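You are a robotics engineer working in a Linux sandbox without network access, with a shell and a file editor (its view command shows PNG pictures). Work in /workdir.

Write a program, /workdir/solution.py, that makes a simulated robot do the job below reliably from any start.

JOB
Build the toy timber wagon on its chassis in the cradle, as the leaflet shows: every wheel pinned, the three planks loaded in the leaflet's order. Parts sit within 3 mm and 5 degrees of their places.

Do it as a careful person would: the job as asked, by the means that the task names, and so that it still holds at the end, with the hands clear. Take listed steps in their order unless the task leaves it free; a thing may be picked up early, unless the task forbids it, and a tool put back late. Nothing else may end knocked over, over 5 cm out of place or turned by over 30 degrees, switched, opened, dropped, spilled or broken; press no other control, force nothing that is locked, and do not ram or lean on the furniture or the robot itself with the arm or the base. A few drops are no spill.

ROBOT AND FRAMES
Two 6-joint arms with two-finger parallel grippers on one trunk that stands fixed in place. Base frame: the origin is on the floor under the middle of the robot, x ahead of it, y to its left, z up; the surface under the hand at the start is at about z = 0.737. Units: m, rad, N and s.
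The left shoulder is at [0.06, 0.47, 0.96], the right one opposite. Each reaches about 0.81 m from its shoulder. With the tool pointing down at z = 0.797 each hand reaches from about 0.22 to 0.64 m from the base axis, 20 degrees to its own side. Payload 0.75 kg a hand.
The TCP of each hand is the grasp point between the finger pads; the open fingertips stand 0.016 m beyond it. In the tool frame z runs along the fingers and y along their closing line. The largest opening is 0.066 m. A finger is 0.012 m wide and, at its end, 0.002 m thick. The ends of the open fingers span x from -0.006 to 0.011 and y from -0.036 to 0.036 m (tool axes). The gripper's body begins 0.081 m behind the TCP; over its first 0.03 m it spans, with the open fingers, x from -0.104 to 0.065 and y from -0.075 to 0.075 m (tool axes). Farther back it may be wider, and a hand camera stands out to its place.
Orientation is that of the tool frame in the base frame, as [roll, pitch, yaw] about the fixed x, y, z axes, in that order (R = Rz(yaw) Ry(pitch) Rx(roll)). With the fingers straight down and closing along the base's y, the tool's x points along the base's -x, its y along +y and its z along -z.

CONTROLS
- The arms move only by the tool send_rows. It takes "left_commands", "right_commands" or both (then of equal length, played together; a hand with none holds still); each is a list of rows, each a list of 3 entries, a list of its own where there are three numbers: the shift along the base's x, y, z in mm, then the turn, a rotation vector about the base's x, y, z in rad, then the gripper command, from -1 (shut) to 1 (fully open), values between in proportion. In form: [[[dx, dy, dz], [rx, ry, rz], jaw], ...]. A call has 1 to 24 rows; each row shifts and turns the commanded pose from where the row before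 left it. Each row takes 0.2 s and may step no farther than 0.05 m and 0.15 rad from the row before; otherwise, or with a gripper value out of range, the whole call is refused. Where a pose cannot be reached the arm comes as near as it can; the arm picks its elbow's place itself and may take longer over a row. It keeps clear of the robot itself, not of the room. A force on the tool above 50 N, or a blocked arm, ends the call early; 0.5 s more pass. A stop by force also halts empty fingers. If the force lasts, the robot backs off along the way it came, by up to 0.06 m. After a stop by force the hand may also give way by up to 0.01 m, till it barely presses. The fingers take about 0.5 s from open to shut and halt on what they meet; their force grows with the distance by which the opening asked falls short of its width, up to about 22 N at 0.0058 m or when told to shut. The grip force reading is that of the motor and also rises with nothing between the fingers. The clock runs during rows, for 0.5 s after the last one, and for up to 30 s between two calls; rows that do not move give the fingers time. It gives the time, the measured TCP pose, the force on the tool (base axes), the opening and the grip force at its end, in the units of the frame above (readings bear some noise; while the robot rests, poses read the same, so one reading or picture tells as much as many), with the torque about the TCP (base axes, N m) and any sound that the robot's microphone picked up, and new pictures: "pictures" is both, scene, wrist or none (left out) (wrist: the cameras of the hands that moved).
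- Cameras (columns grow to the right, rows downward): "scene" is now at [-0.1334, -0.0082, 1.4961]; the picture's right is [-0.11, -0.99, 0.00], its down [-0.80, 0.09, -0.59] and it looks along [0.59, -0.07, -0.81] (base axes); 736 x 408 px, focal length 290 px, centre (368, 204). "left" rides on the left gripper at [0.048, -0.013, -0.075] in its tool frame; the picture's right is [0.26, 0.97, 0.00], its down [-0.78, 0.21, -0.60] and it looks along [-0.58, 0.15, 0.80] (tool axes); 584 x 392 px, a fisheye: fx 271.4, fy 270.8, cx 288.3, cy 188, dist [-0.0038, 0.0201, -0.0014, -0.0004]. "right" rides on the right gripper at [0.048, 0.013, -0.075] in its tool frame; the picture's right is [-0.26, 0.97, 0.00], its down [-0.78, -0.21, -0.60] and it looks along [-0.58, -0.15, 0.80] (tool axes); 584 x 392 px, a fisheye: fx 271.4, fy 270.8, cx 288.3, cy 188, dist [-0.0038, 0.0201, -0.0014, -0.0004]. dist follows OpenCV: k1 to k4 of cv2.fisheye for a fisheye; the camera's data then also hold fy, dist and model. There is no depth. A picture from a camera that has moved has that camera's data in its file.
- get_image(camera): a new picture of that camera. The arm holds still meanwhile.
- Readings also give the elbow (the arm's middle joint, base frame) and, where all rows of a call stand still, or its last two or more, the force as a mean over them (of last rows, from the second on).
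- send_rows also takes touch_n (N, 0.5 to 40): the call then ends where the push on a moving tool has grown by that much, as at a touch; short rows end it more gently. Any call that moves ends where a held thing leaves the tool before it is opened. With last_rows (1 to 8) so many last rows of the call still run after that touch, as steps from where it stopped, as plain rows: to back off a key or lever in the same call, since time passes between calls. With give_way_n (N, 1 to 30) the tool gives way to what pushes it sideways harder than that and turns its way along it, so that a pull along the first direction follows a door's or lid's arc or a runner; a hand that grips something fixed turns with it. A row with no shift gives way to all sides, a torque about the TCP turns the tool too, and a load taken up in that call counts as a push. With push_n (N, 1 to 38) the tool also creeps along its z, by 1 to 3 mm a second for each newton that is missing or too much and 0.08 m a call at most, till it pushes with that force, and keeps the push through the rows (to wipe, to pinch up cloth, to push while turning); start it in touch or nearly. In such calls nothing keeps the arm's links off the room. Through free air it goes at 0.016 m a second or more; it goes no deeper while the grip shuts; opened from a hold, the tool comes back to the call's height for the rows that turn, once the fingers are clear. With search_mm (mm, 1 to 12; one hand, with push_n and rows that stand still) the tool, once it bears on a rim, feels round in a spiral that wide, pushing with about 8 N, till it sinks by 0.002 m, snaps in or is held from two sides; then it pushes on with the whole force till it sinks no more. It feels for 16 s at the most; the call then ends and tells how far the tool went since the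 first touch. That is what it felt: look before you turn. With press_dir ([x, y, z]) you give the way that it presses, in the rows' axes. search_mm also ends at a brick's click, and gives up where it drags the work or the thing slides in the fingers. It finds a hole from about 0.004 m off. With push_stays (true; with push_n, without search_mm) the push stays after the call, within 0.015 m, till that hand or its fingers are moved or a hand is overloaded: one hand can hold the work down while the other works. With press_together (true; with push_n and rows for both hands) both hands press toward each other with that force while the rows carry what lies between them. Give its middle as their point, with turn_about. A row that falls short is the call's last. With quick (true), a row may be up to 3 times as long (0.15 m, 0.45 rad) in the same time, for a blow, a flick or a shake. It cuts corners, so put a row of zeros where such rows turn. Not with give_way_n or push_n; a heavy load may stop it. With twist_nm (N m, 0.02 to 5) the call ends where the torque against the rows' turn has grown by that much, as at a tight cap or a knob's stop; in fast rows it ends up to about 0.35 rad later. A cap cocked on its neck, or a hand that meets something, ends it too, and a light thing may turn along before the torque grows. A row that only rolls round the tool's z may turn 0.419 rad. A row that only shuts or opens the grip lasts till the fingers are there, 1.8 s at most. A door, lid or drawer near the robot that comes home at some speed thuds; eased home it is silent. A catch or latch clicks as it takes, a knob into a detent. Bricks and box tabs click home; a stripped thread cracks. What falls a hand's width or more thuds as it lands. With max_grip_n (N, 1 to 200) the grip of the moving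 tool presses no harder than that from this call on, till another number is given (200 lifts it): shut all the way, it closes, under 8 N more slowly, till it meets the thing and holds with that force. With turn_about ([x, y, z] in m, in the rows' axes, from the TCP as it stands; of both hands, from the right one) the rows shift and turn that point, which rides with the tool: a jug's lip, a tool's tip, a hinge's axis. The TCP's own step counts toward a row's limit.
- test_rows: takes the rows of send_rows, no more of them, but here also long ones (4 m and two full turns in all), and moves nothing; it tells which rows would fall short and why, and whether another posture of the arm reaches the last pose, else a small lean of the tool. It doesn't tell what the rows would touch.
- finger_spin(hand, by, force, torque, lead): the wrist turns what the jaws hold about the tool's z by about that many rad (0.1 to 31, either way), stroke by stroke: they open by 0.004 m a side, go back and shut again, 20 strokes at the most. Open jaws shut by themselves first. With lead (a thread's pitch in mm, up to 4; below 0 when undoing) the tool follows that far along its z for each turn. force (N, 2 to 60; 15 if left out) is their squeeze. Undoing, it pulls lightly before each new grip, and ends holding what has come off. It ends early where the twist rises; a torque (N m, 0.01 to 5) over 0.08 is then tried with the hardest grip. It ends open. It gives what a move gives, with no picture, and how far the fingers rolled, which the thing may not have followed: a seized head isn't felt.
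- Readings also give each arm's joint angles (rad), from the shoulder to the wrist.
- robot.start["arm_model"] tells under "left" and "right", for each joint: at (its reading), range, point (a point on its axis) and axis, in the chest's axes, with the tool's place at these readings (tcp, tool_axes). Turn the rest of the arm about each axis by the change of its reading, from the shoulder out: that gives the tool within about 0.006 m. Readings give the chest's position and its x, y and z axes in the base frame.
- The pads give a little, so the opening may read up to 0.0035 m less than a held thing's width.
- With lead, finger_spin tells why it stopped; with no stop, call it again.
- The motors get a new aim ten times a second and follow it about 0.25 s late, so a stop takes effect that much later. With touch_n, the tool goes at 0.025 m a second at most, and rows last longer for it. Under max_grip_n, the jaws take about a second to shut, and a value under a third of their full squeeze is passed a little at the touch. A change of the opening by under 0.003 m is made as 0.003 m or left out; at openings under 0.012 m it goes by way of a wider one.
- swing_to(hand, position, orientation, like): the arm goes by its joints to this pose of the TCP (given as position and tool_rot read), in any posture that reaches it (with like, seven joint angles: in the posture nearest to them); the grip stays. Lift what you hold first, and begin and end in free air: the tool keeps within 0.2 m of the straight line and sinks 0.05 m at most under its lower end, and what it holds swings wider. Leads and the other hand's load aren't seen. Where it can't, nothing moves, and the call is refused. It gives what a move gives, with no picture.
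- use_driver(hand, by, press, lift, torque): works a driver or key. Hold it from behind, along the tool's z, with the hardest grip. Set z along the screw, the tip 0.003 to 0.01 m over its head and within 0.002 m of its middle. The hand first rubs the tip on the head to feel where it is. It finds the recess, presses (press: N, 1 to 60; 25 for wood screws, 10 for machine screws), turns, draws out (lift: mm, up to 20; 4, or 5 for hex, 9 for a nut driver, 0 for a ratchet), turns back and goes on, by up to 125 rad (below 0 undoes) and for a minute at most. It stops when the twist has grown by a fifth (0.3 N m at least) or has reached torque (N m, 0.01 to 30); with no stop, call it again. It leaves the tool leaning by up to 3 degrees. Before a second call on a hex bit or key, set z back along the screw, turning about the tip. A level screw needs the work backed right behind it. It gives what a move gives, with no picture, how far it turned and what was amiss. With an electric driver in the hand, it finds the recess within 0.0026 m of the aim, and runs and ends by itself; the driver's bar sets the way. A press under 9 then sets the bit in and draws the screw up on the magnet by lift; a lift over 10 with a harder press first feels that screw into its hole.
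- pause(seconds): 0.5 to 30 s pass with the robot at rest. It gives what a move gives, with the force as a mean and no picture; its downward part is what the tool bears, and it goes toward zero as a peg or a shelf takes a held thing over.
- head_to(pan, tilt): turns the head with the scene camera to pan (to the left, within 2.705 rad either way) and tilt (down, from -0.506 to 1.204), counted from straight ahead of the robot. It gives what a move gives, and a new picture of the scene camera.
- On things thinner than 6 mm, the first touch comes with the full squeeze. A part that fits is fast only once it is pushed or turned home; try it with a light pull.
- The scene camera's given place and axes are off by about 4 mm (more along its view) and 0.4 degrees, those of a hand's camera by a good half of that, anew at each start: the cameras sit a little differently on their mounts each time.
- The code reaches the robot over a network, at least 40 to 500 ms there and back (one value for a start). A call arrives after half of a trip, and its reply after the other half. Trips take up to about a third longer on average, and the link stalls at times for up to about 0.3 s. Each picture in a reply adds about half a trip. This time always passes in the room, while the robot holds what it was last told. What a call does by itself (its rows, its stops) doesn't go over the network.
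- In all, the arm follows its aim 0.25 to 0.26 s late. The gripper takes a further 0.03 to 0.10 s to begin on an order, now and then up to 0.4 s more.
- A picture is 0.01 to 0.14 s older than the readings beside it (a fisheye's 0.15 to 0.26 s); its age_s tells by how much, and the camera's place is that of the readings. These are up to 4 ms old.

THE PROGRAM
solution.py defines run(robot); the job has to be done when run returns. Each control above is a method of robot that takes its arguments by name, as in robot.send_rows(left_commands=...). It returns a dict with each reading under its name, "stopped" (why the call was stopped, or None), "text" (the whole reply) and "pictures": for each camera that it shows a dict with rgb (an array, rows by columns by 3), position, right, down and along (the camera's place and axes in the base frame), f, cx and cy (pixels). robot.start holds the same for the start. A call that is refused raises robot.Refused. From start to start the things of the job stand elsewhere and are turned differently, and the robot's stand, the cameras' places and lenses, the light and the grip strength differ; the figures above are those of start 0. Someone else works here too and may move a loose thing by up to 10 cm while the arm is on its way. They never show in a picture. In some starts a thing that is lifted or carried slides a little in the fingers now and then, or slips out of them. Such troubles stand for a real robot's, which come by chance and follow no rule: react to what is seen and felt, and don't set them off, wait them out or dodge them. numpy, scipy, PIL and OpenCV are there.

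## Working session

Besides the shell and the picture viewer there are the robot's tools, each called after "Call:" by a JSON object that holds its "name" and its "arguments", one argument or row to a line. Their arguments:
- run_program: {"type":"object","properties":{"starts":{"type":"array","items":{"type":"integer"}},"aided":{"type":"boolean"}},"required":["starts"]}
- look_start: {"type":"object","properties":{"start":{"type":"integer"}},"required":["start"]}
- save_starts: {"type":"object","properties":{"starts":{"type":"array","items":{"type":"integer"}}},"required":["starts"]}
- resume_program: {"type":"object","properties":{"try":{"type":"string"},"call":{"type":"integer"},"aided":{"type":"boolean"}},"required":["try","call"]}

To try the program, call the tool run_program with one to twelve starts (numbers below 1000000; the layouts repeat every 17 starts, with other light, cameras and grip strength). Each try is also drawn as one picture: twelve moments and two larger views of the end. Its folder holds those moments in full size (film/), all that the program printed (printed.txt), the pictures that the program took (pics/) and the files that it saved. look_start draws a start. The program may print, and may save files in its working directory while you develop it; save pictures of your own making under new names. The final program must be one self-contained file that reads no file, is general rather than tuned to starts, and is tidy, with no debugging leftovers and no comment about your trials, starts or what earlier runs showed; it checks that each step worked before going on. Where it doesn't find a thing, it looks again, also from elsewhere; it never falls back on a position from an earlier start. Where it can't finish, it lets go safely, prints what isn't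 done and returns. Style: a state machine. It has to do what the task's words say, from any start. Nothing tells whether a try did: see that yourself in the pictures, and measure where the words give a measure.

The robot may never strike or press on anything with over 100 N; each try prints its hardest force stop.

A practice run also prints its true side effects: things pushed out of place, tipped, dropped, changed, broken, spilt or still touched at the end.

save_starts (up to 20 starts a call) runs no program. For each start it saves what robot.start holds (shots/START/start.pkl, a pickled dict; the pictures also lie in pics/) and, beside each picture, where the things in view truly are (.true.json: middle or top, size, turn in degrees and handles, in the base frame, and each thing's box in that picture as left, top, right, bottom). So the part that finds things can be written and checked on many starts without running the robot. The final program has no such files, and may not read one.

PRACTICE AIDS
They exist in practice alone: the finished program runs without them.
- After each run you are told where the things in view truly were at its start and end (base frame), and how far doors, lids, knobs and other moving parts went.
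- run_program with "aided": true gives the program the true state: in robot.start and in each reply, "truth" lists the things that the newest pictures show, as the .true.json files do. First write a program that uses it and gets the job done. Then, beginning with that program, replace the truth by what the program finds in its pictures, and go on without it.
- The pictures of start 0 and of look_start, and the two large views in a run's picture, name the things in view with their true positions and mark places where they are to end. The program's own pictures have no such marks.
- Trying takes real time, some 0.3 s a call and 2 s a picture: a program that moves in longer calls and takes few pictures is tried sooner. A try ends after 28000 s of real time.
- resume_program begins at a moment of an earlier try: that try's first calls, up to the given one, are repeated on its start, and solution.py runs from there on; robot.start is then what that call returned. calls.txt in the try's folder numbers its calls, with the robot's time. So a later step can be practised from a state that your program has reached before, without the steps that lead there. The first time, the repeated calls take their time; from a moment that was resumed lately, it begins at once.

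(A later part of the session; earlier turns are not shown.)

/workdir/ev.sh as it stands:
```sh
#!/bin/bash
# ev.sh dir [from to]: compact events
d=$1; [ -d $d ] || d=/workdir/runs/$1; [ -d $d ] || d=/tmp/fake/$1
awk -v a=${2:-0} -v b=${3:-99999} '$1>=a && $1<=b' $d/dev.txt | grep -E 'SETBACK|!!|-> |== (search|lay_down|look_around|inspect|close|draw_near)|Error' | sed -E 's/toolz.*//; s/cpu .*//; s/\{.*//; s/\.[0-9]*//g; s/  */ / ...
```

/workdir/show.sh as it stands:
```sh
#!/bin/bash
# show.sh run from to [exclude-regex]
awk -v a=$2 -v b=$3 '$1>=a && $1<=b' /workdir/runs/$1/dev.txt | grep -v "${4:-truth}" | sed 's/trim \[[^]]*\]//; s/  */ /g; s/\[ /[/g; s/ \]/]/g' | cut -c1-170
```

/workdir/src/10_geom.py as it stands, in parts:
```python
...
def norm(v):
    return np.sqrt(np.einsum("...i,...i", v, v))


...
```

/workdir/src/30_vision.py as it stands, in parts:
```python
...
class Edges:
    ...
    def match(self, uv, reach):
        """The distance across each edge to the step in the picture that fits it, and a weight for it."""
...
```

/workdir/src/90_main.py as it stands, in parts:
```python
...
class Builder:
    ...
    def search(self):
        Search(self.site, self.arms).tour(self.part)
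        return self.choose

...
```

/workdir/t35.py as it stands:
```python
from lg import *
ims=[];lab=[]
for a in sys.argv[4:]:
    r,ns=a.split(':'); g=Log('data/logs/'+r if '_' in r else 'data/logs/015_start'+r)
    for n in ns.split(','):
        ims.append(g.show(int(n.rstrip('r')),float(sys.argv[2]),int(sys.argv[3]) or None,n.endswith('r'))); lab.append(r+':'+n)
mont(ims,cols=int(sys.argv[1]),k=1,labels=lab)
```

Call:
{"name": "run_program", "arguments": {
  "starts": [22,16,18,30,28,34,36,40,46,49],
  "aided": true
}}

```text
start 22: the program ran to its end; ended at 1297 s after 604 calls; force stops 0; side effects: none; picture: runs/017_start22/film.png
truly, at the start (base frame, m): small wheel middle [0.429, 0.262, 0.786], turned 0.0 degrees; linchpin middle [0.424, -0.308, 0.763], turned -48.0 degrees; small wheel middle [0.428, -0.134, 0.786], turned 0.0 degrees; linchpin middle [0.372, -0.317, 0.763], turned 124.0 degrees; large wheel middle [0.526, 0.262, 0.794], turned 0.0 degrees; linchpin middle [0.336, 0.013, 0.764], turned -132.0 degrees; large wheel middle [0.525, -0.134, 0.794], turned 0.0 degrees; linchpin middle [0.594, -0.113, 0.763], turned -160.0 degrees; wagon bolster middle [0.5, 0.206, 0.767], turned 161.0 degrees; wagon bolster middle [0.362, -0.236, 0.767], turned 56.0 degrees; wagon stake middle [0.413, -0.264, 0.797], turned -90.0 degrees; wagon stake middle [0.457, -0.264, 0.797], turned -90.0 degrees; wagon stake middle [0.5, -0.264, 0.797], turned -90.0 degrees; wagon stake middle [0.544, -0.264, 0.797], turned -90.0 degrees; dark toy plank middle [0.478, 0.344, 0.771], turned -90.0 degrees; pale toy plank middle [0.478, 0.419, 0.771], turned -90.0 degrees
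truly, at the end (base frame, m): small wheel middle [0.49, 0.12, 0.787], turned 180.0 degrees; linchpin middle [0.49, 0.14, 0.793], turned 34.0 degrees; small wheel middle [0.49, 0.01, 0.788], turned 0.0 degrees; large wheel middle [0.621, 0.118, 0.795], turned 0.0 degrees; linchpin middle [0.62, -0.011, 0.801], turned -34.0 degrees; large wheel middle [0.621, 0.009, 0.795], turned 0.0 degrees; linchpin middle [0.489, -0.011, 0.793], turned -65.0 degrees; wagon bolster middle [0.621, 0.064, 0.83], turned -90.0 degrees; wagon bolster middle [0.49, 0.065, 0.83], turned -90.0 degrees; wagon stake middle [0.49, 0.038, 0.856], turned -18.0 degrees; wagon stake middle [0.49, 0.092, 0.856], turned -114.0 degrees; wagon stake middle [0.621, 0.037, 0.856], turned -163.0 degrees; dark toy plank middle [0.556, 0.064, 0.846], turned 90.0 degrees; pale toy plank middle [0.556, 0.064, 0.857], turned 89.0 degrees; reddish toy plank middle [0.556, 0.064, 0.869], turned 90.0 degrees; plywood panel middle [0.507, -0.816, 0.819], turned -88.0 degrees
true 17 worst [('front left wheel', 1.3), ('pale plank', 1.3)] tilt 4
The wagon is built.
seated 17 calls 604 clock 1297 cpu 132

start 16: the program ran to its end; ended at 1250 s after 602 calls; force stops 0; side effects: none; picture: runs/017_start16/film.png
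truly, at the start (base frame, m): small wheel middle [0.3, 0.28, 0.775], turned 14.0 degrees; small wheel middle [0.395, -0.102, 0.775], turned 14.0 degrees; linchpin middle [0.602, -0.159, 0.752], turned -123.0 degrees; large wheel middle [0.394, 0.303, 0.783], turned 14.0 degrees; linchpin middle [0.576, -0.012, 0.752], turned 169.0 degrees; large wheel middle [0.488, -0.079, 0.783], turned 14.0 degrees; linchpin middle [0.445, -0.121, 0.752], turned 85.0 degrees; wagon bolster middle [0.281, 0.198, 0.756], turned -77.0 degrees; wagon bolster middle [0.611, -0.071, 0.756], turned -113.0 degrees; wagon stake middle [0.412, -0.232, 0.786], turned -76.0 degrees; wagon stake middle [0.454, -0.221, 0.786], turned -76.0 degrees; wagon stake middle [0.496, -0.211, 0.786], turned -76.0 degrees; wagon stake middle [0.538, -0.201, 0.786], turned -76.0 degrees; dark toy plank middle [0.327, 0.371, 0.76], turned -76.0 degrees; pale toy plank middle [0.309, 0.444, 0.76], turned -76.0 degrees; reddish toy plank middle [0.479, 0.389, 0.76], turned 14.0 degrees
truly, at the end (base frame, m): small wheel middle [0.394, 0.153, 0.777], turned 14.0 degrees; small wheel middle [0.42, 0.048, 0.777], turned 14.0 degrees; large wheel middle [0.521, 0.184, 0.784], turned 14.0 degrees; large wheel middle [0.546, 0.079, 0.784], turned 14.0 degrees; linchpin middle [0.389, 0.173, 0.782], turned -64.0 degrees; wagon bolster middle [0.533, 0.131, 0.819], turned 105.0 degrees; wagon bolster middle [0.406, 0.1, 0.819], turned -78.0 degrees; wagon stake middle [0.412, 0.073, 0.845], turned 19.0 degrees; wagon stake middle [0.401, 0.127, 0.845], turned 27.0 degrees; wagon stake middle [0.54, 0.105, 0.845], turned 9.0 degrees; wagon stake middle [0.526, 0.158, 0.845], turned -132.0 degrees; dark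 toy plank middle [0.469, 0.115, 0.835], turned 104.0 degrees; pale toy plank middle [0.47, 0.115, 0.846], turned 104.0 degrees; reddish toy plank middle [0.47, 0.115, 0.858], turned -77.0 degrees; plywood panel middle [0.636, -0.746, 0.807], turned -74.0 degrees
true 17 worst [('front left stake', 1.5), ('rear left stake', 1.4)] tilt 4
The wagon is built.
seated 17 calls 602 clock 1250 cpu 132

start 18: the program ran to its end; ended at 1375 s after 658 calls; force stops 0; side effects: none; picture: runs/017_start18/film.png
truly, at the start (base frame, m): small wheel middle [0.485, 0.211, 0.789], turned -11.0 degrees; linchpin middle [0.44, -0.496, 0.755], turned 99.0 degrees; small wheel middle [0.41, -0.177, 0.789], turned -11.0 degrees; linchpin middle [0.466, -0.221, 0.766], turned 67.0 degrees; large wheel middle [0.58, 0.193, 0.797], turned -11.0 degrees; linchpin middle [0.405, -0.341, 0.766], turned 74.0 degrees; large wheel middle [0.505, -0.195, 0.797], turned -11.0 degrees; linchpin middle [0.351, -0.319, 0.766], turned 27.0 degrees; wagon bolster middle [0.415, 0.063, 0.77], turned -120.0 degrees; wagon bolster middle [0.593, -0.159, 0.77], turned 63.0 degrees; wagon stake middle [0.371, -0.302, 0.8], turned -101.0 degrees; wagon stake middle [0.414, -0.31, 0.8], turned -101.0 degrees; wagon stake middle [0.456, -0.318, 0.8], turned -101.0 degrees; wagon stake middle [0.499, -0.326, 0.8], turned -101.0 degrees; dark toy plank middle [0.548, 0.282, 0.774], turned -101.0 degrees; pale toy plank middle [0.562, 0.356, 0.774], turned -101.0 degrees
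truly, at the end (base frame, m): small wheel middle [0.51, 0.059, 0.791], turned 169.0 degrees; small wheel middle [0.49, -0.049, 0.791], turned -11.0 degrees; linchpin middle [0.615, -0.093, 0.804], turned 0.0 degrees; large wheel middle [0.639, 0.034, 0.798], turned -11.0 degrees; large wheel middle [0.619, -0.072, 0.798], turned -11.0 degrees; linchpin middle [0.486, -0.068, 0.796], turned 158.0 degrees; wagon bolster middle [0.629, -0.019, 0.834], turned -101.0 degrees; wagon bolster middle [0.5, 0.005, 0.834], turned 80.0 degrees; wagon stake middle [0.495, -0.022, 0.86], turned -42.0 degrees; wagon stake middle [0.623, -0.045, 0.86], turned -28.0 degrees; wagon stake middle [0.634, 0.008, 0.86], turned -176.0 degrees; dark toy plank middle [0.565, -0.007, 0.849], turned 80.0 degrees; pale toy plank middle [0.565, -0.006, 0.86], turned 79.0 degrees; reddish toy plank middle [0.565, -0.007, 0.872], turned 79.0 degrees; plywood panel middle [0.359, -0.862, 0.821], turned -99.0 degrees
Setback: the pale plank does not go in
true 17 worst [('dark plank', 1.5), ('rear right stake', 1.1)] tilt 4
The wagon is built.
seated 17 calls 658 clock 1375 cpu 145

start 30: the program ran to its end; ended at 1414 s after 627 calls; force stops 0; side effects: none; picture: runs/017_start30/film.png
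truly, at the start (base frame, m): small wheel middle [0.399, 0.289, 0.787], turned -44.0 degrees; linchpin middle [0.553, -0.199, 0.763], turned -78.0 degrees; small wheel middle [0.436, -0.116, 0.787], turned -44.0 degrees; linchpin middle [0.346, 0.084, 0.763], turned 116.0 degrees; large wheel middle [0.498, 0.298, 0.795], turned -119.0 degrees; linchpin middle [0.41, -0.295, 0.763], turned -119.0 degrees; large wheel middle [0.535, -0.107, 0.795], turned -119.0 degrees; linchpin middle [0.565, -0.013, 0.763], turned 81.0 degrees; wagon bolster middle [0.333, 0.165, 0.768], turned 111.0 degrees; wagon bolster middle [0.369, -0.016, 0.768], turned 158.0 degrees; wagon stake middle [0.433, -0.251, 0.798], turned -85.0 degrees; wagon stake middle [0.478, -0.247, 0.798], turned -85.0 degrees; wagon stake middle [0.522, -0.243, 0.798], turned -85.0 degrees; wagon stake middle [0.567, -0.239, 0.798], turned -85.0 degrees; dark toy plank middle [0.441, 0.378, 0.772], turned -85.0 degrees; pale toy plank middle [0.434, 0.455, 0.772], turned -85.0 degrees
truly, at the end (base frame, m): small wheel middle [0.473, 0.149, 0.788], turned -175.0 degrees; linchpin middle [0.472, 0.17, 0.794], turned 42.0 degrees; small wheel middle [0.484, 0.036, 0.788], turned 5.0 degrees; large wheel middle [0.608, 0.161, 0.796], turned 5.0 degrees; large wheel middle [0.618, 0.05, 0.796], turned 5.0 degrees; wagon bolster middle [0.613, 0.105, 0.833], turned -85.0 degrees; wagon bolster middle [0.479, 0.092, 0.833], turned 94.0 degrees; wagon stake middle [0.481, 0.064, 0.859], turned -3.0 degrees; wagon stake middle [0.477, 0.12, 0.859], turned 16.0 degrees; wagon stake middle [0.616, 0.077, 0.859], turned -166.0 degrees; wagon stake middle [0.611, 0.133, 0.859], turned 23.0 degrees; dark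 toy plank middle [0.546, 0.099, 0.848], turned 95.0 degrees; pale toy plank middle [0.546, 0.099, 0.86], turned 96.0 degrees; reddish toy plank middle [0.546, 0.099, 0.872], turned 95.0 degrees; plywood panel middle [0.579, -0.782, 0.818], turned -83.0 degrees
Setback: the linchpin does not show in the fingers
Setback: the fingers did not close on the linchpin
Setback: stopped in row 7 (left hand): the held thing left the tool; the commanded pose is now the measured one
true 16 worst [('front left stake', 1.5), ('front right wheel', 1.4)] tilt 4
The wagon is built.
seated 17 calls 627 clock 1414 cpu 136

start 28: the program ran to its end; ended at 1280 s after 606 calls; force stops 0; side effects: none; picture: runs/017_start28/film.png
truly, at the start (base frame, m): small wheel middle [0.403, 0.15, 0.78], turned -171.0 degrees; linchpin middle [0.596, -0.335, 0.757], turned -175.0 degrees; small wheel middle [0.443, -0.245, 0.78], turned -171.0 degrees; linchpin middle [0.464, -0.447, 0.757], turned 78.0 degrees; large wheel middle [0.499, 0.16, 0.788], turned 6.0 degrees; linchpin middle [0.638, -0.268, 0.757], turned -135.0 degrees; large wheel middle [0.54, -0.235, 0.788], turned 6.0 degrees; linchpin middle [0.502, -0.422, 0.757], turned -69.0 degrees; wagon bolster middle [0.366, -0.255, 0.761], turned -93.0 degrees; wagon bolster middle [0.679, -0.217, 0.761], turned 112.0 degrees; wagon stake middle [0.442, -0.377, 0.791], turned -84.0 degrees; wagon stake middle [0.486, -0.373, 0.791], turned -84.0 degrees; wagon stake middle [0.529, -0.368, 0.791], turned -84.0 degrees; wagon stake middle [0.573, -0.364, 0.791], turned -84.0 degrees; dark toy plank middle [0.442, 0.237, 0.765], turned -84.0 degrees; pale toy plank middle [0.435, 0.312, 0.765], turned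 -84.0 degrees
truly, at the end (base frame, m): small wheel middle [0.47, 0.016, 0.782], turned -174.0 degrees; linchpin middle [0.468, 0.037, 0.787], turned 38.0 degrees; small wheel middle [0.482, -0.094, 0.782], turned 6.0 degrees; linchpin middle [0.485, -0.114, 0.787], turned -107.0 degrees; large wheel middle [0.602, 0.03, 0.789], turned 6.0 degrees; linchpin middle [0.616, -0.099, 0.795], turned -169.0 degrees; large wheel middle [0.613, -0.078, 0.789], turned 6.0 degrees; wagon bolster middle [0.607, -0.024, 0.825], turned -82.0 degrees; wagon bolster middle [0.476, -0.038, 0.825], turned 96.0 degrees; wagon stake middle [0.479, -0.066, 0.851], turned -119.0 degrees; wagon stake middle [0.473, -0.01, 0.851], turned -98.0 degrees; wagon stake middle [0.611, -0.051, 0.851], turned 1.0 degrees; wagon stake middle [0.603, 0.004, 0.851], turned -147.0 degrees; dark toy plank middle [0.542, -0.031, 0.84], turned 96.0 degrees; pale toy plank middle [0.542, -0.03, 0.852], turned 96.0 degrees; reddish toy plank middle [0.543, -0.029, 0.864], turned 96.0 degrees
Setback: the rear bolster does not go in
true 17 worst [('reddish plank', 2.9), ('pale plank', 1.4)] tilt 4
The wagon is built.
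seated 17 calls 606 clock 1280 cpu 132

start 34: the program ran to its end; ended at 1271 s after 598 calls; force stops 0; side effects: none; picture: runs/017_start34/film.png
truly, at the start (base frame, m): small wheel middle [0.488, 0.114, 0.776], turned -143.0 degrees; linchpin middle [0.501, -0.325, 0.769], turned 81.0 degrees; small wheel middle [0.446, -0.269, 0.776], turned -143.0 degrees; linchpin middle [0.393, -0.13, 0.754], turned 161.0 degrees; large wheel middle [0.582, 0.103, 0.784], turned -6.0 degrees; large wheel middle [0.539, -0.279, 0.784], turned -6.0 degrees; linchpin middle [0.641, -0.293, 0.754], turned 96.0 degrees; wagon bolster middle [0.428, -0.036, 0.758], turned 102.0 degrees; wagon bolster middle [0.433, 0.056, 0.758], turned -21.0 degrees; wagon stake middle [0.417, -0.393, 0.787], turned -96.0 degrees; wagon stake middle [0.459, -0.398, 0.787], turned -96.0 degrees; dark toy plank middle [0.544, 0.188, 0.762], turned -96.0 degrees; pale toy plank middle [0.552, 0.261, 0.762], turned -96.0 degrees; reddish toy plank middle [0.688, 0.153, 0.762], turned -6.0 degrees; wagon chassis middle [0.574, -0.09, 0.795], turned -96.0 degrees; wagon jig board middle [0.546, -0.086, 0.772], turned -96.0 degrees
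truly, at the end (base frame, m): small wheel middle [0.53, -0.032, 0.778], turned 174.0 degrees; linchpin middle [0.517, -0.157, 0.783], turned 172.0 degrees; small wheel middle [0.518, -0.138, 0.778], turned -6.0 degrees; large wheel middle [0.657, -0.046, 0.785], turned -6.0 degrees; large wheel middle [0.646, -0.151, 0.785], turned -6.0 degrees; wagon bolster middle [0.651, -0.098, 0.819], turned 82.0 degrees; wagon bolster middle [0.524, -0.084, 0.819], turned 82.0 degrees; wagon stake middle [0.521, -0.111, 0.845], turned -155.0 degrees; wagon stake middle [0.527, -0.057, 0.845], turned -19.0 degrees; wagon stake middle [0.655, -0.071, 0.845], turned -178.0 degrees; dark toy plank middle [0.587, -0.091, 0.834], turned 84.0 degrees; pale toy plank middle [0.587, -0.089, 0.846], turned 84.0 degrees; reddish toy plank middle [0.587, -0.09, 0.857], turned 84.0 degrees
Setback: the linchpin is not where it was
true 17 worst [('pale plank', 2.2), ('reddish plank', 1.4)] tilt 4
The wagon is built.
seated 17 calls 598 clock 1271 cpu 131

start 36: the program ran to its end; ended at 1492 s after 603 calls; force stops 0; side effects: none; picture: runs/017_start36/film.png
truly, at the start (base frame, m): small wheel middle [0.295, 0.328, 0.776], turned 15.0 degrees; linchpin middle [0.274, 0.128, 0.753], turned -127.0 degrees; small wheel middle [0.395, -0.049, 0.776], turned 15.0 degrees; linchpin middle [0.39, -0.198, 0.753], turned 174.0 degrees; large wheel middle [0.387, 0.353, 0.783], turned 15.0 degrees; linchpin middle [0.482, 0.059, 0.753], turned -18.0 degrees; large wheel middle [0.487, -0.025, 0.783], turned 15.0 degrees; linchpin middle [0.485, -0.209, 0.753], turned 27.0 degrees; wagon bolster middle [0.279, 0.254, 0.757], turned -149.0 degrees; wagon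 bolster middle [0.401, 0.283, 0.757], turned 11.0 degrees; wagon stake middle [0.414, -0.178, 0.787], turned -75.0 degrees; wagon stake middle [0.456, -0.167, 0.787], turned -75.0 degrees; wagon stake middle [0.497, -0.156, 0.787], turned -75.0 degrees; wagon stake middle [0.539, -0.145, 0.787], turned -75.0 degrees; dark toy plank middle [0.321, 0.419, 0.761], turned -75.0 degrees; pale toy plank middle [0.301, 0.491, 0.761], turned -75.0 degrees
truly, at the end (base frame, m): small wheel middle [0.389, 0.21, 0.777], turned 14.0 degrees; small wheel middle [0.416, 0.105, 0.777], turned 14.0 degrees; linchpin middle [0.384, 0.229, 0.783], turned 25.0 degrees; large wheel middle [0.515, 0.241, 0.785], turned 14.0 degrees; large wheel middle [0.542, 0.136, 0.785], turned 14.0 degrees; wagon bolster middle [0.528, 0.189, 0.819], turned -77.0 degrees; wagon bolster middle [0.403, 0.157, 0.819], turned -76.0 degrees; wagon stake middle [0.409, 0.131, 0.845], turned -100.0 degrees; wagon stake middle [0.397, 0.184, 0.845], turned -110.0 degrees; wagon stake middle [0.534, 0.162, 0.845], turned 9.0 degrees; wagon stake middle [0.522, 0.216, 0.845], turned 30.0 degrees; dark toy plank middle [0.465, 0.173, 0.835], turned 104.0 degrees; pale toy plank middle [0.466, 0.172, 0.846], turned 104.0 degrees; reddish toy plank middle [0.465, 0.174, 0.857], turned -76.0 degrees; plywood panel middle [0.647, -0.691, 0.807], turned -73.0 degrees; wagon chassis middle [0.452, 0.169, 0.794], turned -76.0 degrees
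true 16 worst [('dark plank', 1.4), ('front right linchpin', 1.1)] tilt 4
The wagon is built.
seated 17 calls 603 clock 1492 cpu 134

start 40: the program ran to its end; ended at 1382 s after 644 calls; force stops 0; side effects: none; picture: runs/017_start40/film.png
truly, at the start (base frame, m): small wheel middle [0.373, 0.23, 0.781], turned 6.0 degrees; linchpin middle [0.618, -0.09, 0.758], turned 150.0 degrees; small wheel middle [0.413, -0.163, 0.781], turned 6.0 degrees; linchpin middle [0.321, -0.047, 0.758], turned 50.0 degrees; large wheel middle [0.469, 0.24, 0.789], turned 6.0 degrees; linchpin middle [0.41, -0.323, 0.758], turned -62.0 degrees; large wheel middle [0.509, -0.154, 0.789], turned 6.0 degrees; linchpin middle [0.444, -0.089, 0.758], turned -59.0 degrees; wagon bolster middle [0.412, 0.168, 0.762], turned 36.0 degrees; wagon bolster middle [0.383, -0.076, 0.762], turned 6.0 degrees; wagon stake middle [0.412, -0.294, 0.792], turned -84.0 degrees; wagon stake middle [0.455, -0.29, 0.792], turned -84.0 degrees; wagon stake middle [0.498, -0.286, 0.792], turned -84.0 degrees; wagon stake middle [0.541, -0.281, 0.792], turned -84.0 degrees; dark toy plank middle [0.413, 0.316, 0.766], turned -84.0 degrees; pale toy plank middle [0.405, 0.391, 0.766], turned -84.0 degrees
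truly, at the end (base frame, m): small wheel middle [0.449, 0.097, 0.783], turned 6.0 degrees; small wheel middle [0.46, -0.016, 0.783], turned 5.0 degrees; linchpin middle [0.593, -0.022, 0.796], turned 157.0 degrees; large wheel middle [0.58, 0.107, 0.79], turned 6.0 degrees; linchpin middle [0.448, 0.115, 0.788], turned 17.0 degrees; large wheel middle [0.59, -0.002, 0.79], turned 6.0 degrees; linchpin middle [0.462, -0.035, 0.788], turned 174.0 degrees; wagon bolster middle [0.585, 0.053, 0.825], turned -83.0 degrees; wagon bolster middle [0.455, 0.04, 0.825], turned 95.0 degrees; wagon stake middle [0.458, 0.013, 0.851], turned -120.0 degrees; wagon stake middle [0.452, 0.068, 0.851], turned -106.0 degrees; wagon stake middle [0.588, 0.026, 0.851], turned 72.0 degrees; wagon stake middle [0.582, 0.08, 0.851], turned -145.0 degrees; dark toy plank middle [0.52, 0.047, 0.841], turned 95.0 degrees; pale toy plank middle [0.52, 0.047, 0.852], turned 95.0 degrees; reddish toy plank middle [0.52, 0.047, 0.864], turned 95.0 degrees
Setback: the linchpin does not show in the fingers
true 17 worst [('front left wheel', 2.8), ('front right wheel', 1.8)] tilt 4
The wagon is built.
seated 17 calls 644 clock 1382 cpu 138

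start 46: the program ran to its end; ended at 1196 s after 566 calls; force stops 0; side effects: none; picture: runs/017_start46/film.png
truly, at the start (base frame, m): small wheel middle [0.418, 0.246, 0.778], turned -171.0 degrees; linchpin middle [0.365, -0.1, 0.755], turned -5.0 degrees; small wheel middle [0.401, -0.141, 0.778], turned -171.0 degrees; linchpin middle [0.329, -0.193, 0.755], turned 95.0 degrees; large wheel middle [0.512, 0.242, 0.785], turned -3.0 degrees; linchpin middle [0.577, -0.318, 0.755], turned -45.0 degrees; large wheel middle [0.496, -0.145, 0.785], turned -3.0 degrees; linchpin middle [0.481, -0.342, 0.755], turned 56.0 degrees; wagon bolster middle [0.356, 0.138, 0.759], turned -56.0 degrees; wagon bolster middle [0.445, 0.194, 0.759], turned -174.0 degrees; wagon stake middle [0.381, -0.268, 0.788], turned -92.0 degrees; wagon stake middle [0.424, -0.27, 0.788], turned -92.0 degrees; wagon stake middle [0.466, -0.272, 0.788], turned -92.0 degrees; wagon stake middle [0.509, -0.273, 0.788], turned -92.0 degrees; dark toy plank middle [0.469, 0.325, 0.763], turned -92.0 degrees; pale toy plank middle [0.472, 0.398, 0.763], turned -92.0 degrees
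truly, at the end (base frame, m): small wheel middle [0.467, 0.103, 0.779], turned 177.0 degrees; linchpin middle [0.468, 0.123, 0.784], turned -81.0 degrees; small wheel middle [0.462, -0.005, 0.779], turned -3.0 degrees; large wheel middle [0.596, 0.097, 0.786], turned -3.0 degrees; linchpin middle [0.59, -0.03, 0.792], turned -171.0 degrees; large wheel middle [0.591, -0.01, 0.786], turned -3.0 degrees; linchpin middle [0.462, -0.024, 0.784], turned 116.0 degrees; wagon bolster middle [0.465, 0.049, 0.821], turned 85.0 degrees; wagon bolster middle [0.593, 0.044, 0.821], turned 86.0 degrees; wagon stake middle [0.462, 0.022, 0.846], turned -153.0 degrees; wagon stake middle [0.467, 0.076, 0.846], turned -128.0 degrees; wagon stake middle [0.592, 0.017, 0.846], turned -164.0 degrees; wagon stake middle [0.595, 0.071, 0.846], turned -171.0 degrees; dark toy plank middle [0.529, 0.047, 0.836], turned 88.0 degrees; pale toy plank middle [0.53, 0.047, 0.847], turned 88.0 degrees; reddish toy plank middle [0.529, 0.048, 0.859], turned 87.0 degrees
true 16 worst [('front right stake', 2.1), ('pale plank', 1.9)] tilt 4
The wagon is built.
seated 17 calls 566 clock 1196 cpu 124

start 49: the program ran to its end; ended at 1267 s after 586 calls; force stops 0; side effects: none; picture: runs/017_start49/film.png
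truly, at the start (base frame, m): small wheel middle [0.52, 0.155, 0.783], turned -1.0 degrees; linchpin middle [0.453, -0.257, 0.759], turned -42.0 degrees; small wheel middle [0.511, -0.25, 0.783], turned -1.0 degrees; linchpin middle [0.734, -0.294, 0.759], turned 124.0 degrees; large wheel middle [0.619, 0.152, 0.791], turned -116.0 degrees; large wheel middle [0.609, -0.252, 0.791], turned -116.0 degrees; linchpin middle [0.459, -0.22, 0.759], turned -76.0 degrees; wagon bolster middle [0.464, 0.043, 0.763], turned 111.0 degrees; wagon bolster middle [0.468, -0.184, 0.763], turned -173.0 degrees; wagon stake middle [0.493, -0.383, 0.794], turned -91.0 degrees; wagon stake middle [0.537, -0.384, 0.794], turned -91.0 degrees; wagon stake middle [0.582, -0.385, 0.794], turned -91.0 degrees; wagon stake middle [0.626, -0.386, 0.794], turned -91.0 degrees; dark toy plank middle [0.571, 0.237, 0.767], turned -91.0 degrees; pale toy plank middle [0.573, 0.314, 0.767], turned -91.0 degrees; reddish toy plank middle [0.726, 0.214, 0.767], turned -1.0 degrees
truly, at the end (base frame, m): small wheel middle [0.578, 0.005, 0.784], turned -1.0 degrees; linchpin middle [0.576, -0.128, 0.79], turned 130.0 degrees; small wheel middle [0.576, -0.107, 0.784], turned -1.0 degrees; linchpin middle [0.578, 0.026, 0.79], turned 127.0 degrees; large wheel middle [0.713, 0.002, 0.792], turned -1.0 degrees; large wheel middle [0.711, -0.109, 0.792], turned -1.0 degrees; wagon bolster middle [0.712, -0.054, 0.828], turned 91.0 degrees; wagon bolster middle [0.578, -0.051, 0.828], turned 89.0 degrees; wagon stake middle [0.577, -0.079, 0.855], turned -127.0 degrees; wagon stake middle [0.578, -0.023, 0.855], turned -115.0 degrees; wagon stake middle [0.712, -0.082, 0.855], turned -173.0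 degrees; wagon stake middle [0.711, -0.025, 0.855], turned -146.0 degrees; dark toy plank middle [0.646, -0.052, 0.844], turned 89.0 degrees; pale toy plank middle [0.645, -0.052, 0.856], turned 89.0 degrees; reddish toy plank middle [0.646, -0.053, 0.867], turned 89.0 degrees
true 17 worst [('reddish plank', 1.7), ('rear left stake', 1.7)] tilt 4
The wagon is built.
seated 17 calls 586 clock 1267 cpu 125
```

```bash
cd /workdir && cp -r src old/src017 && cp -r runs/017_* data/logs/ && rm -rf runs/014_* runs/015_* && df -h . | tail -1; for s in 28 34; do n=$(grep -m1 'dark plank.*->' runs/017_start$s/dev.txt | cut -d' ' -f1); ./show.sh 017_start$s $n $((n+85)) 'mv\|watch\|sight\|choose\|carry\|pick\|check\|insert' | grep -E 'off|plank|press' | sed 's/depth.*//; s/clock.*//; s/cost.*grip/g/' | head -40; done
```

```text
/dev/vda        252G  7.5G   74G  10% /
482 dark plank [-48.4 281.8 13.5] -> dark plank left g 13 risk 0 open 56 toolz [-5. 0. -8.7]
496 off [-2.1 -1.5 74.2 0.8 -0.4 -0.] 
499 off [1.4 -0.6 41.6 -0.3 -0.7 -0.2] 
499 == press 
501 off [1. 1.3 2.4 0.2 0.4 0.3] 
503 off [-0.5 -0.5 1.6 0.3 -0.4 0.] 
506 seat dark plank 1 0.94/128 0.4 [0.1 -0.4 -0.9 0.2 -0.1 0.1] True true-seen [-2.1 1.1 1.4] tilt 0
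506 pale plank [-48.5 357.6 13.6] -> pale plank left g 13 risk 0 open 56 toolz [-5. 0. -8.7]
520 off [-2.8 -1.6 65.3 0.4 -0.6 -0.1] 
523 off [0.2 -0.5 28.8 0.1 -0.5 -0.1] 
523 == press 
525 off [1.3 0.1 1.4 0.2 -0.2 0.2] 
529 off [0.4 1.8 1.6 0.3 0. 0.4] 
532 off [-0.6 -0.2 2.5 -0.1 0.1 0.1] 
535 seat pale plank 1 1.00/138 0.3 [0.3 -0.1 0.1 0.2 -0.4 -0.] True true-seen [-2.4 1.8 0.8] tilt 0
535 reddish plank [103.9 262.2 13.6] -> reddish plank left g 15 risk 0 open 56 toolz [0. -5. -8.7]
551 off [-3.3 -3.7 54.6 0.5 -1.1 0.2] 
556 off [2.1 -0.4 18.5 -0.1 -0.2 0.3] 
556 == press 
560 off [1.3 0.3 3.8 0.3 0.3 0.4] 
563 off [0.5 -0.2 3.4 -0.1 0.2 0.2] 
566 seat reddish plank 1 0.98/134 1.5 [0.8 1.1 -0.4 0.2 -0.3 0.2] True 
464 dark plank [-46.9 272.1 13.1] -> dark plank left g 13 risk 0 open 54 toolz [-5. 0. -8.7]
479 off [-1.2 1. 72.6 0.7 -0.3 -0.1] 
482 off [0.6 -0.9 40.6 -0. -0.1 -0.2] 
482 == press 
484 off [1.6 0.8 1.9 -0.2 -0.8 0.1] 
487 off [0.2 -0.2 2. 0.4 0.2 0.1] 
490 seat dark plank 1 0.94/128 1.2 [1.2 -0.2 0.5 0.1 0. -0.] True true-seen [1.1 2.3 -1.8] tilt 0
490 pale plank [-46.9 345.5 13.3] -> pale plank left g 13 risk 0 open 54 toolz [-5. 0.1 -8.7]
504 off [-3.2 1.4 58.6 1.4 0. 0.3] 
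509 off [2.4 -0.2 29.8 -0.2 -0.1 -0.2] 
509 == press 
513 off [1.6 1.5 2.9 -0. 0.2 0.1] 
517 off [1.3 1. 3.3 -0.1 0.4 -0.1] 
521 off [1.3 1. 3.9 0.1 0.1 -0.1] 
525 off [1.3 1. 3.9 0.1 0.1 -0.1] 
529 off [0. 1.3 2.4 0.4 -0. -0.] 
532 seat pale plank 1 0.98/134 1.2 [0.2 1.1 0.1 0.2 -0.1 -0.1] True true-seen [1.8 3. -0.7] tilt 0
532 reddish plank [100.3 253.3 13.5] -> reddish plank left g 13 risk 0 open 54 toolz [0.1 -5. -8.7]
548 off [-1.8 0.4 52.7 1. -0.6 0.1] 
```

```bash
cd /workdir && cat > t42.py <<'EOF'
import glob,re,sys,numpy as np
np.set_printoptions(precision=1,suppress=True,linewidth=200); D={}
for f in sum((glob.glob('/workdir/data/logs/%s*/dev.txt'%a) for a in sys.argv[1:]),[]):
    for l in open(f):
        m=re.match(r'\d+\s+TRUE (.*?) \[(.*)\] (\d+)',l)
        if m: t=int(m[3])%90; D.setdefault(m[1],[]).append(list(map(float,m[2].split()))+[min(t,90-t)])
for k,v in D.items(): v=np.array(v); print('%-22s'%k,len(v),'mean',v.mean(0),'sd',v.std(0)[:3],'max',np.linalg.norm(v[:,:3],axis=1).max().round(1),v[:,3].max())
EOF
python3 t42.py 017; grep -h 'seat front left wheel' runs/017_start40/dev.txt | cut -c1-100; for s in 18 28 30 40; do echo $s; ./ev.sh 017_start$s | grep -B1 -A2 '##'; done
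```

```text
front right wheel      10 mean [ 0.  -0.6 -0.2  0. ] sd [0.4 0.7 0.4] max 1.8 0.0
front left wheel       10 mean [ 0.1  0.5 -0.3  0. ] sd [0.3 0.8 0.4] max 2.8 0.0
rear right wheel       10 mean [-0.   0.1 -0.7  0. ] sd [0.3 0.4 0.3] max 1.1 0.0
rear left wheel        10 mean [ 0.  -0.2 -0.7  0. ] sd [0.4 0.4 0.3] max 1.2 0.0
rear right linchpin    10 mean [-0.1  0.2  0.1  4. ] sd [0.4 0.4 0.2] max 0.9 4.0
front right linchpin   10 mean [ 0.1  0.1 -0.   3.8] sd [0.3 0.3 0.2] max 1.1 4.0
rear left linchpin     10 mean [ 0.1 -0.2  0.1  4. ] sd [0.3 0.3 0.2] max 0.9 4.0
front left linchpin    10 mean [ 0.1 -0.2 -0.   3.7] sd [0.4 0.4 0.2] max 1.3 4.0
rear bolster           10 mean [-0.3  0.1 -0.1  0. ] sd [0.5 0.3 0.3] max 1.0 0.0
front bolster          10 mean [ 0.1 -0.  -0.1  0. ] sd [0.4 0.4 0.3] max 0.9 0.0
rear left stake        10 mean [-0.3  0.  -0.1  0.1] sd [0.8 0.5 0.3] max 1.6 1.0
rear right stake       10 mean [ 0.1  0.2 -0.1  0. ] sd [0.7 0.4 0.3] max 1.4 0.0
front left stake       10 mean [ 0.3 -0.2 -0.1  0. ] sd [0.5 0.5 0.3] max 1.5 0.0
front right stake      10 mean [-0.4  0.  -0.1  0. ] sd [0.7 0.5 0.3] max 2.1 0.0
dark plank             10 mean [ 0.5  0.1 -0.   0. ] sd [0.7 0.4 0.3] max 1.5 0.0
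pale plank             10 mean [ 0.8  0.5 -0.2  0. ] sd [0.4 0.8 0.3] max 2.2 0.0
reddish plank          7 mean [ 1.   0.3 -0.1  0. ] sd [0.5 0.9 0.3] max 2.9 0.0
195    seat front left wheel 1 0.81/126 0.1 [-0.1  0.   0.1  0.3 -0.1  0. ] True true-seen [ 6.  -1.
616    seat front left wheel 1 0.96/147 2.7 [ 0.  -0.1  2.7  0.7  0.3  0. ] True true-seen [ 6.1  0.
18
553 pale plank [-48 354 13] -> pale plank L c0 g13
579 ## the pale plank does not go in
593 reddish plank [102 259 13] -> reddish plank L c1 g13
617 == inspect clock 1260 
28
315 bolster [-174 -200 9] -> rear bolster L c1 g23
345 ## the rear bolster does not go in
357 bolster [140 -195 10] -> None R c3 g-1 risk 1
377 bolster [40 -127 9] -> front bolster R c0 g8
30
265 pin [-163 10 5] -> rear L pin L c4 g4
279 ## the pin does not show in the fingers
292 pin [0 -294 6] -> None R c12 g22 risk 2
306 ## the fingers did not close on the pin
308 pin [0 -294 5] -> None R c11 g24 risk 3
329 pin [-102 125 5] -> front L pin L c2 g3
--
498 !! ['stopped in row 7 (left hand): the held thing L the tool; the commanded pose is now the measured one']
498 ## stopped in row 7 (left hand): the held thing L the tool; the commanded pose is now the measured one
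500 == search clock 1133 
507 dark plank [-51 290 13] -> dark plank L c1 g9
40
242 pin [-169 -79 5] -> rear R pin R c0 g4
253 ## the pin does not show in the fingers
266 pin [-133 -49 5] -> front R pin R c2 g4
296 pin [118 -136 5] -> None R c1 g13
```

```bash
cd /workdir && cat > t43.py <<'EOF'
import glob,re,sys,numpy as np
np.set_printoptions(precision=1,suppress=True,linewidth=200); R={}
V=lambda s:np.array(list(map(float,s.split())))[:3]
for f in sum((glob.glob('/workdir/data/logs/%s*/dev.txt'%a) for a in sys.argv[1:]),[]):
    D={}
    for l in open(f):
        m=re.match(r'\d+\s+off \[(.*?)\]',l)
        if m: off=V(m[1])
        m=re.match(r'\d+\s+seat (\w+) plank.*?\[(.*?)\]',l)
        if m: d=D.setdefault(m[1],dict(h=off,s=V(m[2]))); d['i']=V(m[2])
        m=re.match(r'\d+\s+TRUE (\w+) plank \[(.*?)\]',l)
        if m: d=D[m[1]]; R.setdefault(m[1],[]).append([d['h'],d['s'],d['i'],V(m[2])])
for k,v in R.items():
    v=np.array(v); print(k,'hover/seat/inspect/true mean',*v.mean(0),'sd',*v.std(0)); print('   true-seat sd',(v[:,3]-v[:,1]).std(0),'true-insp',(v[:,3]-v[:,2]).std(0),'seat-hover',(v[:,1]-v[:,0]).std(0))
    for r in v:
        if np.linalg.norm(r[3])>1.8: print('     ',*r)
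EOF
python3 t43.py 017; ./show.sh 017_start18 565 590 'mv\|watch' | cut -c1-90; ./show.sh 017_start28 326 355 'mv' | cut -c1-130
```

```text
dark hover/seat/inspect/true mean [0.  0.  2.2] [ 0.4  0.1 -0.1] [0.2 0.  0.2] [ 0.5  0.1 -0. ] sd [0.5 0.4 0.6] [0.7 0.6 0.5] [0.6 0.3 0.4] [0.7 0.4 0.3]
   true-seat sd [0.3 0.6 0.6] true-insp [0.3 0.5 0.6] seat-hover [0.4 0.3 0.5]
pale hover/seat/inspect/true mean [-0.   0.2  2.3] [ 0.4  0.1 -0. ] [0.5 0.1 0.1] [ 0.8  0.5 -0.2] sd [0.5 0.7 0.7] [0.5 0.7 0.3] [0.5 0.5 0.5] [0.4 0.8 0.3]
   true-seat sd [0.5 0.5 0.4] true-insp [0.3 0.6 0.5] seat-hover [0.3 0.2 0.8]
      [0.  1.3 2.4] [0.2 1.1 0.1] [0.3 0.6 1. ] [0.9 2.  0.4]
      [0.7 0.4 3.1] [ 1.3  0.2 -0.4] [ 1.7  0.1 -0.2] [ 1.8  0.6 -0.1]
reddish hover/seat/inspect/true mean [ 0.2 -0.   2.6] [0.7 0.1 0.1] [0.7 0.1 0.1] [ 1.   0.3 -0.1] sd [0.3 0.5 0.7] [0.4 0.7 0.4] [0.4 0.2 0.5] [0.5 0.9 0.3]
   true-seat sd [0.4 0.6 0.7] true-insp [0.4 0.8 0.5] seat-hover [0.4 0.7 0.6]
      [ 0.5 -0.2  3.4] [ 0.8  1.1 -0.4] [1.  0.2 0.8] [2.  2.  0.4]
566 off [0.8 -2. 68.5 -0.3 -0.4 -0.6] depth 35.6 0.79/287
566 == insert clock 1167 cpu 127 board [-101.2 -6.9 0.]
570 off [-0.3 2.7 26.3 -0.1 -0.2 0.5] depth 35.6 0.77/420
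573 off [2.8 -0.6 33.2 -0.5 -0.1 -0.1] depth 35.6 0.83/419
576 off [-1.2 2.5 28.4 -0.1 -0.2 0.3] depth 35.6 0.76/405
579 off [2.4 -2.7 32. -0.3 -0.3 -0.1] depth 35.6 0.79/384
579 ## SETBACK the pale plank does not go in
579 == recover clock 1189 cpu 131 board [-100.7 -6.9 0.]
580 == carry clock 1191 cpu 131 board [-100.7 -6.9 0.]
583 off [-1. -1.7 67.9 -0.3 -0.4 -0.5] depth 35.6 0.81/299
583 == insert clock 1194 cpu 132 board [-100.7 -6.9 0.]
587 wagon x 0.3 0.80/306 0.77/116
587 off [-1.3 0.4 26.1 0.2 0.1 -0.2] depth 35.6 0.84/420
587 == press clock 1201 cpu 132 board [-100.7 -6.9 0.]
590 off [0.4 1. 0.9 0.2 0.3 0.1] depth 35.6 0.78/429
590 == release clock 1204 cpu 133 board [-100.7 -6.9 0.]
328 watch 0.87/618 0.96/205 0.96/203 0.96/203 fix [-0.5 -0. 0.4] inhand [0.6 -0. -0.6 -0.5 -0.2 0.4] gap 20.8 F [-1.9 1.6 1.]
328 off [0.7 -0.5 40.5 -0.3 0.2 0.7] depth 11.6 0.87/555
328 == insert clock 723 cpu 80 board [-80.9 58. 0.2]
333 watch 0.78/517 0.99/211 0.99/206 0.99/206 fix [-1.5 0.7 0.9] inhand [0.6 -0. -0.6 -0.5 -0.2 0.4] gap 20.8 F [1.5 -0.4 6.4]
333 wagon x -1.2 0.80/419 0.80/109
333 off [-0.7 -2.3 12.2 -2. 1.1 0.6] depth 11.6 0.82/528
337 watch 0.82/518 0.99/212 0.99/211 0.99/211 fix [-1.6 0.7 1.] inhand [0.6 -0. -0.6 -0.5 -0.2 0.4] gap 20.8 F [0.7 0.7 4.7]
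337 off [-1.8 -2.7 12. -0.1 1.2 0.5] depth 11.6 0.82/505
340 watch 0.81/519 0.99/212 0.99/213 0.99/213 fix [-2. 0.9 0.9] inhand [0.6 -0. -0.6 -0.5 -0.2 0.4] gap 20.8 F [1. -1.4 4.4]
340 off [-0.3 -2.4 11.9 -0.9 1.2 0.8] depth 11.6 0.84/517
345 watch 0.82/541 0.98/211 0.98/210 0.98/210 fix [-1.4 0.6 0.8] inhand [0.6 -0. -0.6 -0.5 -0.2 0.4] gap 20.8 F [1.4 -0.8 4.4]
345 wagon x -0.5 0.85/444 0.81/110
345 off [-4.3 -2.6 12.1 0.3 0.6 0.5] depth 11.6 0.84/542
345 ## SETBACK the rear bolster does not go in
345 == recover clock 750 cpu 83 board [-79.1 58. 0.1]
346 == carry clock 752 cpu 83 board [-79.1 58. 0.1]
349 watch 0.86/587 0.95/203 0.95/202 0.95/203 fix [0.1 -0.1 0.5] inhand [0.6 -0. -0.6 -0.5 -0.2 0.4] gap 20.8 F [0.4 0.1 1.2]
349 off [0.5 -2. 38.5 -0. -0.3 0.9] depth 11.6 0.88/551
349 == insert clock 755 cpu 84 board [-79.1 58. 0.1]
352 watch 0.84/566 0.99/212 0.99/215 0.99/215 fix [0.9 0.3 0.6] inhand [0.6 -0. -0.6 -0.5 -0.2 0.4] gap 20.8 F [0.2 0.4 0.3]
352 off [-0. 0.1 4.6 -0.5 0.5 0.1] depth 11.6 0.83/528
352 == press clock 761 cpu 85 board [-79.1 58. 0.1]
354 watch 0.84/546 1.00/212 0.99/215 0.99/215 fix [1. 0.2 0.7] inhand [0.6 -0. -0.6 -0.5 -0.2 0.4] gap 20.8 F [-2.5 2.5 2.2]
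354 off [-0.4 0.5 0.3 -0. 0.2 -0.2] depth 11.6 0.81/506
354 == release clock 764 cpu 86 board [-79.1 58. 0.1]
```

```bash
cd /workdir && cat > t44.py <<'EOF'
import glob,re,sys,collections
R=collections.defaultdict(list);P=collections.defaultdict(list)
for f in sum((glob.glob('/workdir/data/logs/%s*/dev.txt'%a) for a in sys.argv[1:]),[]):
    st=None
    for l in open(f):
        m=re.search(r'(wheel|linchpin|bolster|stake|plank) \[.*->',l)
        if m: k=m[1]
        m=re.search(r'== (\w+)',l)
        if m:
            if st=='insert': R[k].append(n)
            if st=='press': P[k].append(n)
            st,n=m[1],0
        if ' off [' in l: n+=1
for k in R: print(k,'insert',sorted(collections.Counter(R[k]).items()),'press',sorted(collections.Counter(P[k]).items()))
EOF
python3 t44.py 017; ./show.sh 017_start30 270 292 'mv' | cut -c1-150 | grep -v '==' ; ./show.sh 017_start40 247 262 'mv' | cut -c1-150| grep -v '=='; python3 t35.py 4 3 60 017_start30:274,279,282 017_start40:250,253,256 2>&1 | tail -1
```

```text
wheel insert [(1, 34), (2, 5), (3, 1)] press [(1, 39), (2, 1)]
linchpin insert [(1, 39), (2, 1)] press [(1, 35), (2, 3), (4, 2)]
bolster insert [(1, 20), (4, 1)] press [(1, 20)]
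stake insert [(1, 35), (2, 5)] press [(1, 36), (2, 2), (3, 1), (4, 1)]
plank insert [(1, 26), (2, 4), (4, 1)] press [(1, 20), (2, 6), (3, 3), (5, 1)]
271 sight 0.98/302 0.99/85 fix [0.7 0.9 -0.8] d [-0. 0. -0.] [0.2 0.3 0.3] rel [14.2 -5.6 22.4] F [-0.9 2.1 0.5] true-seen [2.8 1.9 0.4] tilt 90
273 sight 0.98/295 1.00/86 fix [1. 1.3 -0.7] d [0.1 -0.1 0.2] [0.3 0.2 0.] rel [5.8 1. 9.] F [-0.9 2.7 1.] true-seen [2.5 1.8 0.4] tilt 90
279 ## SETBACK the linchpin does not show in the fingers
284 watch 0.93/806 0.85/53 0.88/51 0.86/51 fix [0.2 1.2 0.1] inhand [1.7 -0. 3. -0. -0. -0.] gap 9.4 F [-2.2 1. 1.]
284 off [-0.5 1.4 45.7 0.2 -0. 0.5] depth 19.9 0.95/537
287 watch 0.93/745 0.93/48 0.99/49 0.97/49 fix [0. 1.6 -0.] inhand [1.7 -0. 3. 0. -0. -0.] gap 9.4 F [-1.4 0.3 0.6]
287 off [0.8 0. 14.7 -0. -0.1 0.2] depth 19.9 0.97/511
289 watch 0.92/713 0.91/49 0.93/51 0.93/51 fix [-0.2 1.3 0.1] inhand [1.7 -0. 3. 0. -0. -0.] gap 9.4 F [-2.9 2.2 2.4]
289 off [0.6 0.4 0.4 0.3 0.1 0.4] depth 19.9 0.93/492
292 seat rear left linchpin 1 0.95/70 0.6 [0.9 0.6 0.1 -2. 2.9 0.] True true-seen [2.4 2.8 0.4] tilt 4
292 linchpin [0.2 -294.3 6.4] -> None right cost 12.02 grip 22 risk 2.0 open 41 toolz [-0.2 4.7 -8.8]
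247 sight 0.98/360 1.00/47 fix [-1.6 1.6 1.] d [-0.1 -0.1 0.7] [-0.1 0. 0.3] rel [17.4 -0.3 22.3] F [-1.5 -2.1 1.1] true-seen [6. -1. -0.1] tilt 90
249 sight 0.99/327 0.90/27 fix [-1.4 1.8 0.9] d [0. 0. 1.1] [0.3 -0.4 0.1] rel [6.6 -0.3 6.6] F [-2.7 -1.3 0.8] true-seen [5.8 -0.5 -0.2] tilt 90
253 ## SETBACK the linchpin does not show in the fingers
258 watch 0.93/805 0.98/42 1.00/39 1.00/40 fix [-0.2 1.4 0.5] inhand [0.5 -0. -0.3 0. -0. 0.] gap 8.9 F [-2.6 -0.8 1.1]
258 off [-0.4 0.2 45.8 0.1 0. 0.9] depth 19.3 0.94/574
261 watch 0.90/787 0.97/31 0.94/30 0.96/30 fix [-0.2 1.7 -0.2] inhand [0.5 0. -0.3 0. -0. 0.] gap 8.9 F [-4.5 -1.8 0.8]
261 off [0.3 0.7 11.2 -0.2 0.3 -0.1] depth 19.3 0.87/538
KeyError: 274
```

```bash
cd /workdir && python3 t35.py 4 2.5 70 017_start30:279,284 017_start40:253,258 2>&1 | tail -1; grep -h -A28 '== press' runs/017_*/dev.txt | awk '/== press/{n=0;s=""} / off \[/{n++; s=s"\n"$0} /== release/{if(n>=3)print s; n=0}' | grep -E 'depth (1[0-9]|20)' | sed 's/  */ /g' | cut -c1-60
```

```text
428 off [ 1.4 0.4 1.5 0.2 -0.1 -0.7] depth 14.4 0.83/329
430 off [ 1. 0.2 1.3 -0.7 -0.2 -0.1] depth 14.4 0.64/251
432 off [ 0.7 0.3 1.2 -0.1 -0.3 0. ] depth 14.4 0.58/228
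434 off [ 0.3 -0.2 1.1 -0.1 -0.1 0. ] depth 14.4 0.58/229
413 off [-1. -0.1 1.4 0.4 -0.1 -0.4] depth 14.3 0.89/368
415 off [-0.5 0.6 1.2 0.3 0.3 -0.1] depth 14.3 0.79/330
417 off [ 0.3 1. 0.9 -0.9 0.3 0.8] depth 14.3 0.57/237
287 off [ 0.6 0.6 5.3 -0.2 -0.5 -0.2] depth 19.3 0.80/431
289 off [ 0.6 0.7 5.2 0.6 -0.1 -0.1] depth 19.3 0.84/452
291 off [ 0.8 0.6 5. 0.5 -0.1 0.1] depth 19.3 0.85/454
293 off [ 1. 0.7 4.9 0.5 -0.2 -0.2] depth 19.3 0.87/462
385 off [ 0.1 -1.1 3.3 0.4 -0.3 0. ] depth 19.3 0.78/375
387 off [ 0. -1.3 3.3 -0.4 0.1 -0.3] depth 19.3 0.76/365
389 off [-0. -1.4 3.3 -0.6 0.1 0.1] depth 19.3 0.77/368
391 off [-0. -1.3 3.3 -0.5 0.2 -0.3] depth 19.3 0.77/368
```

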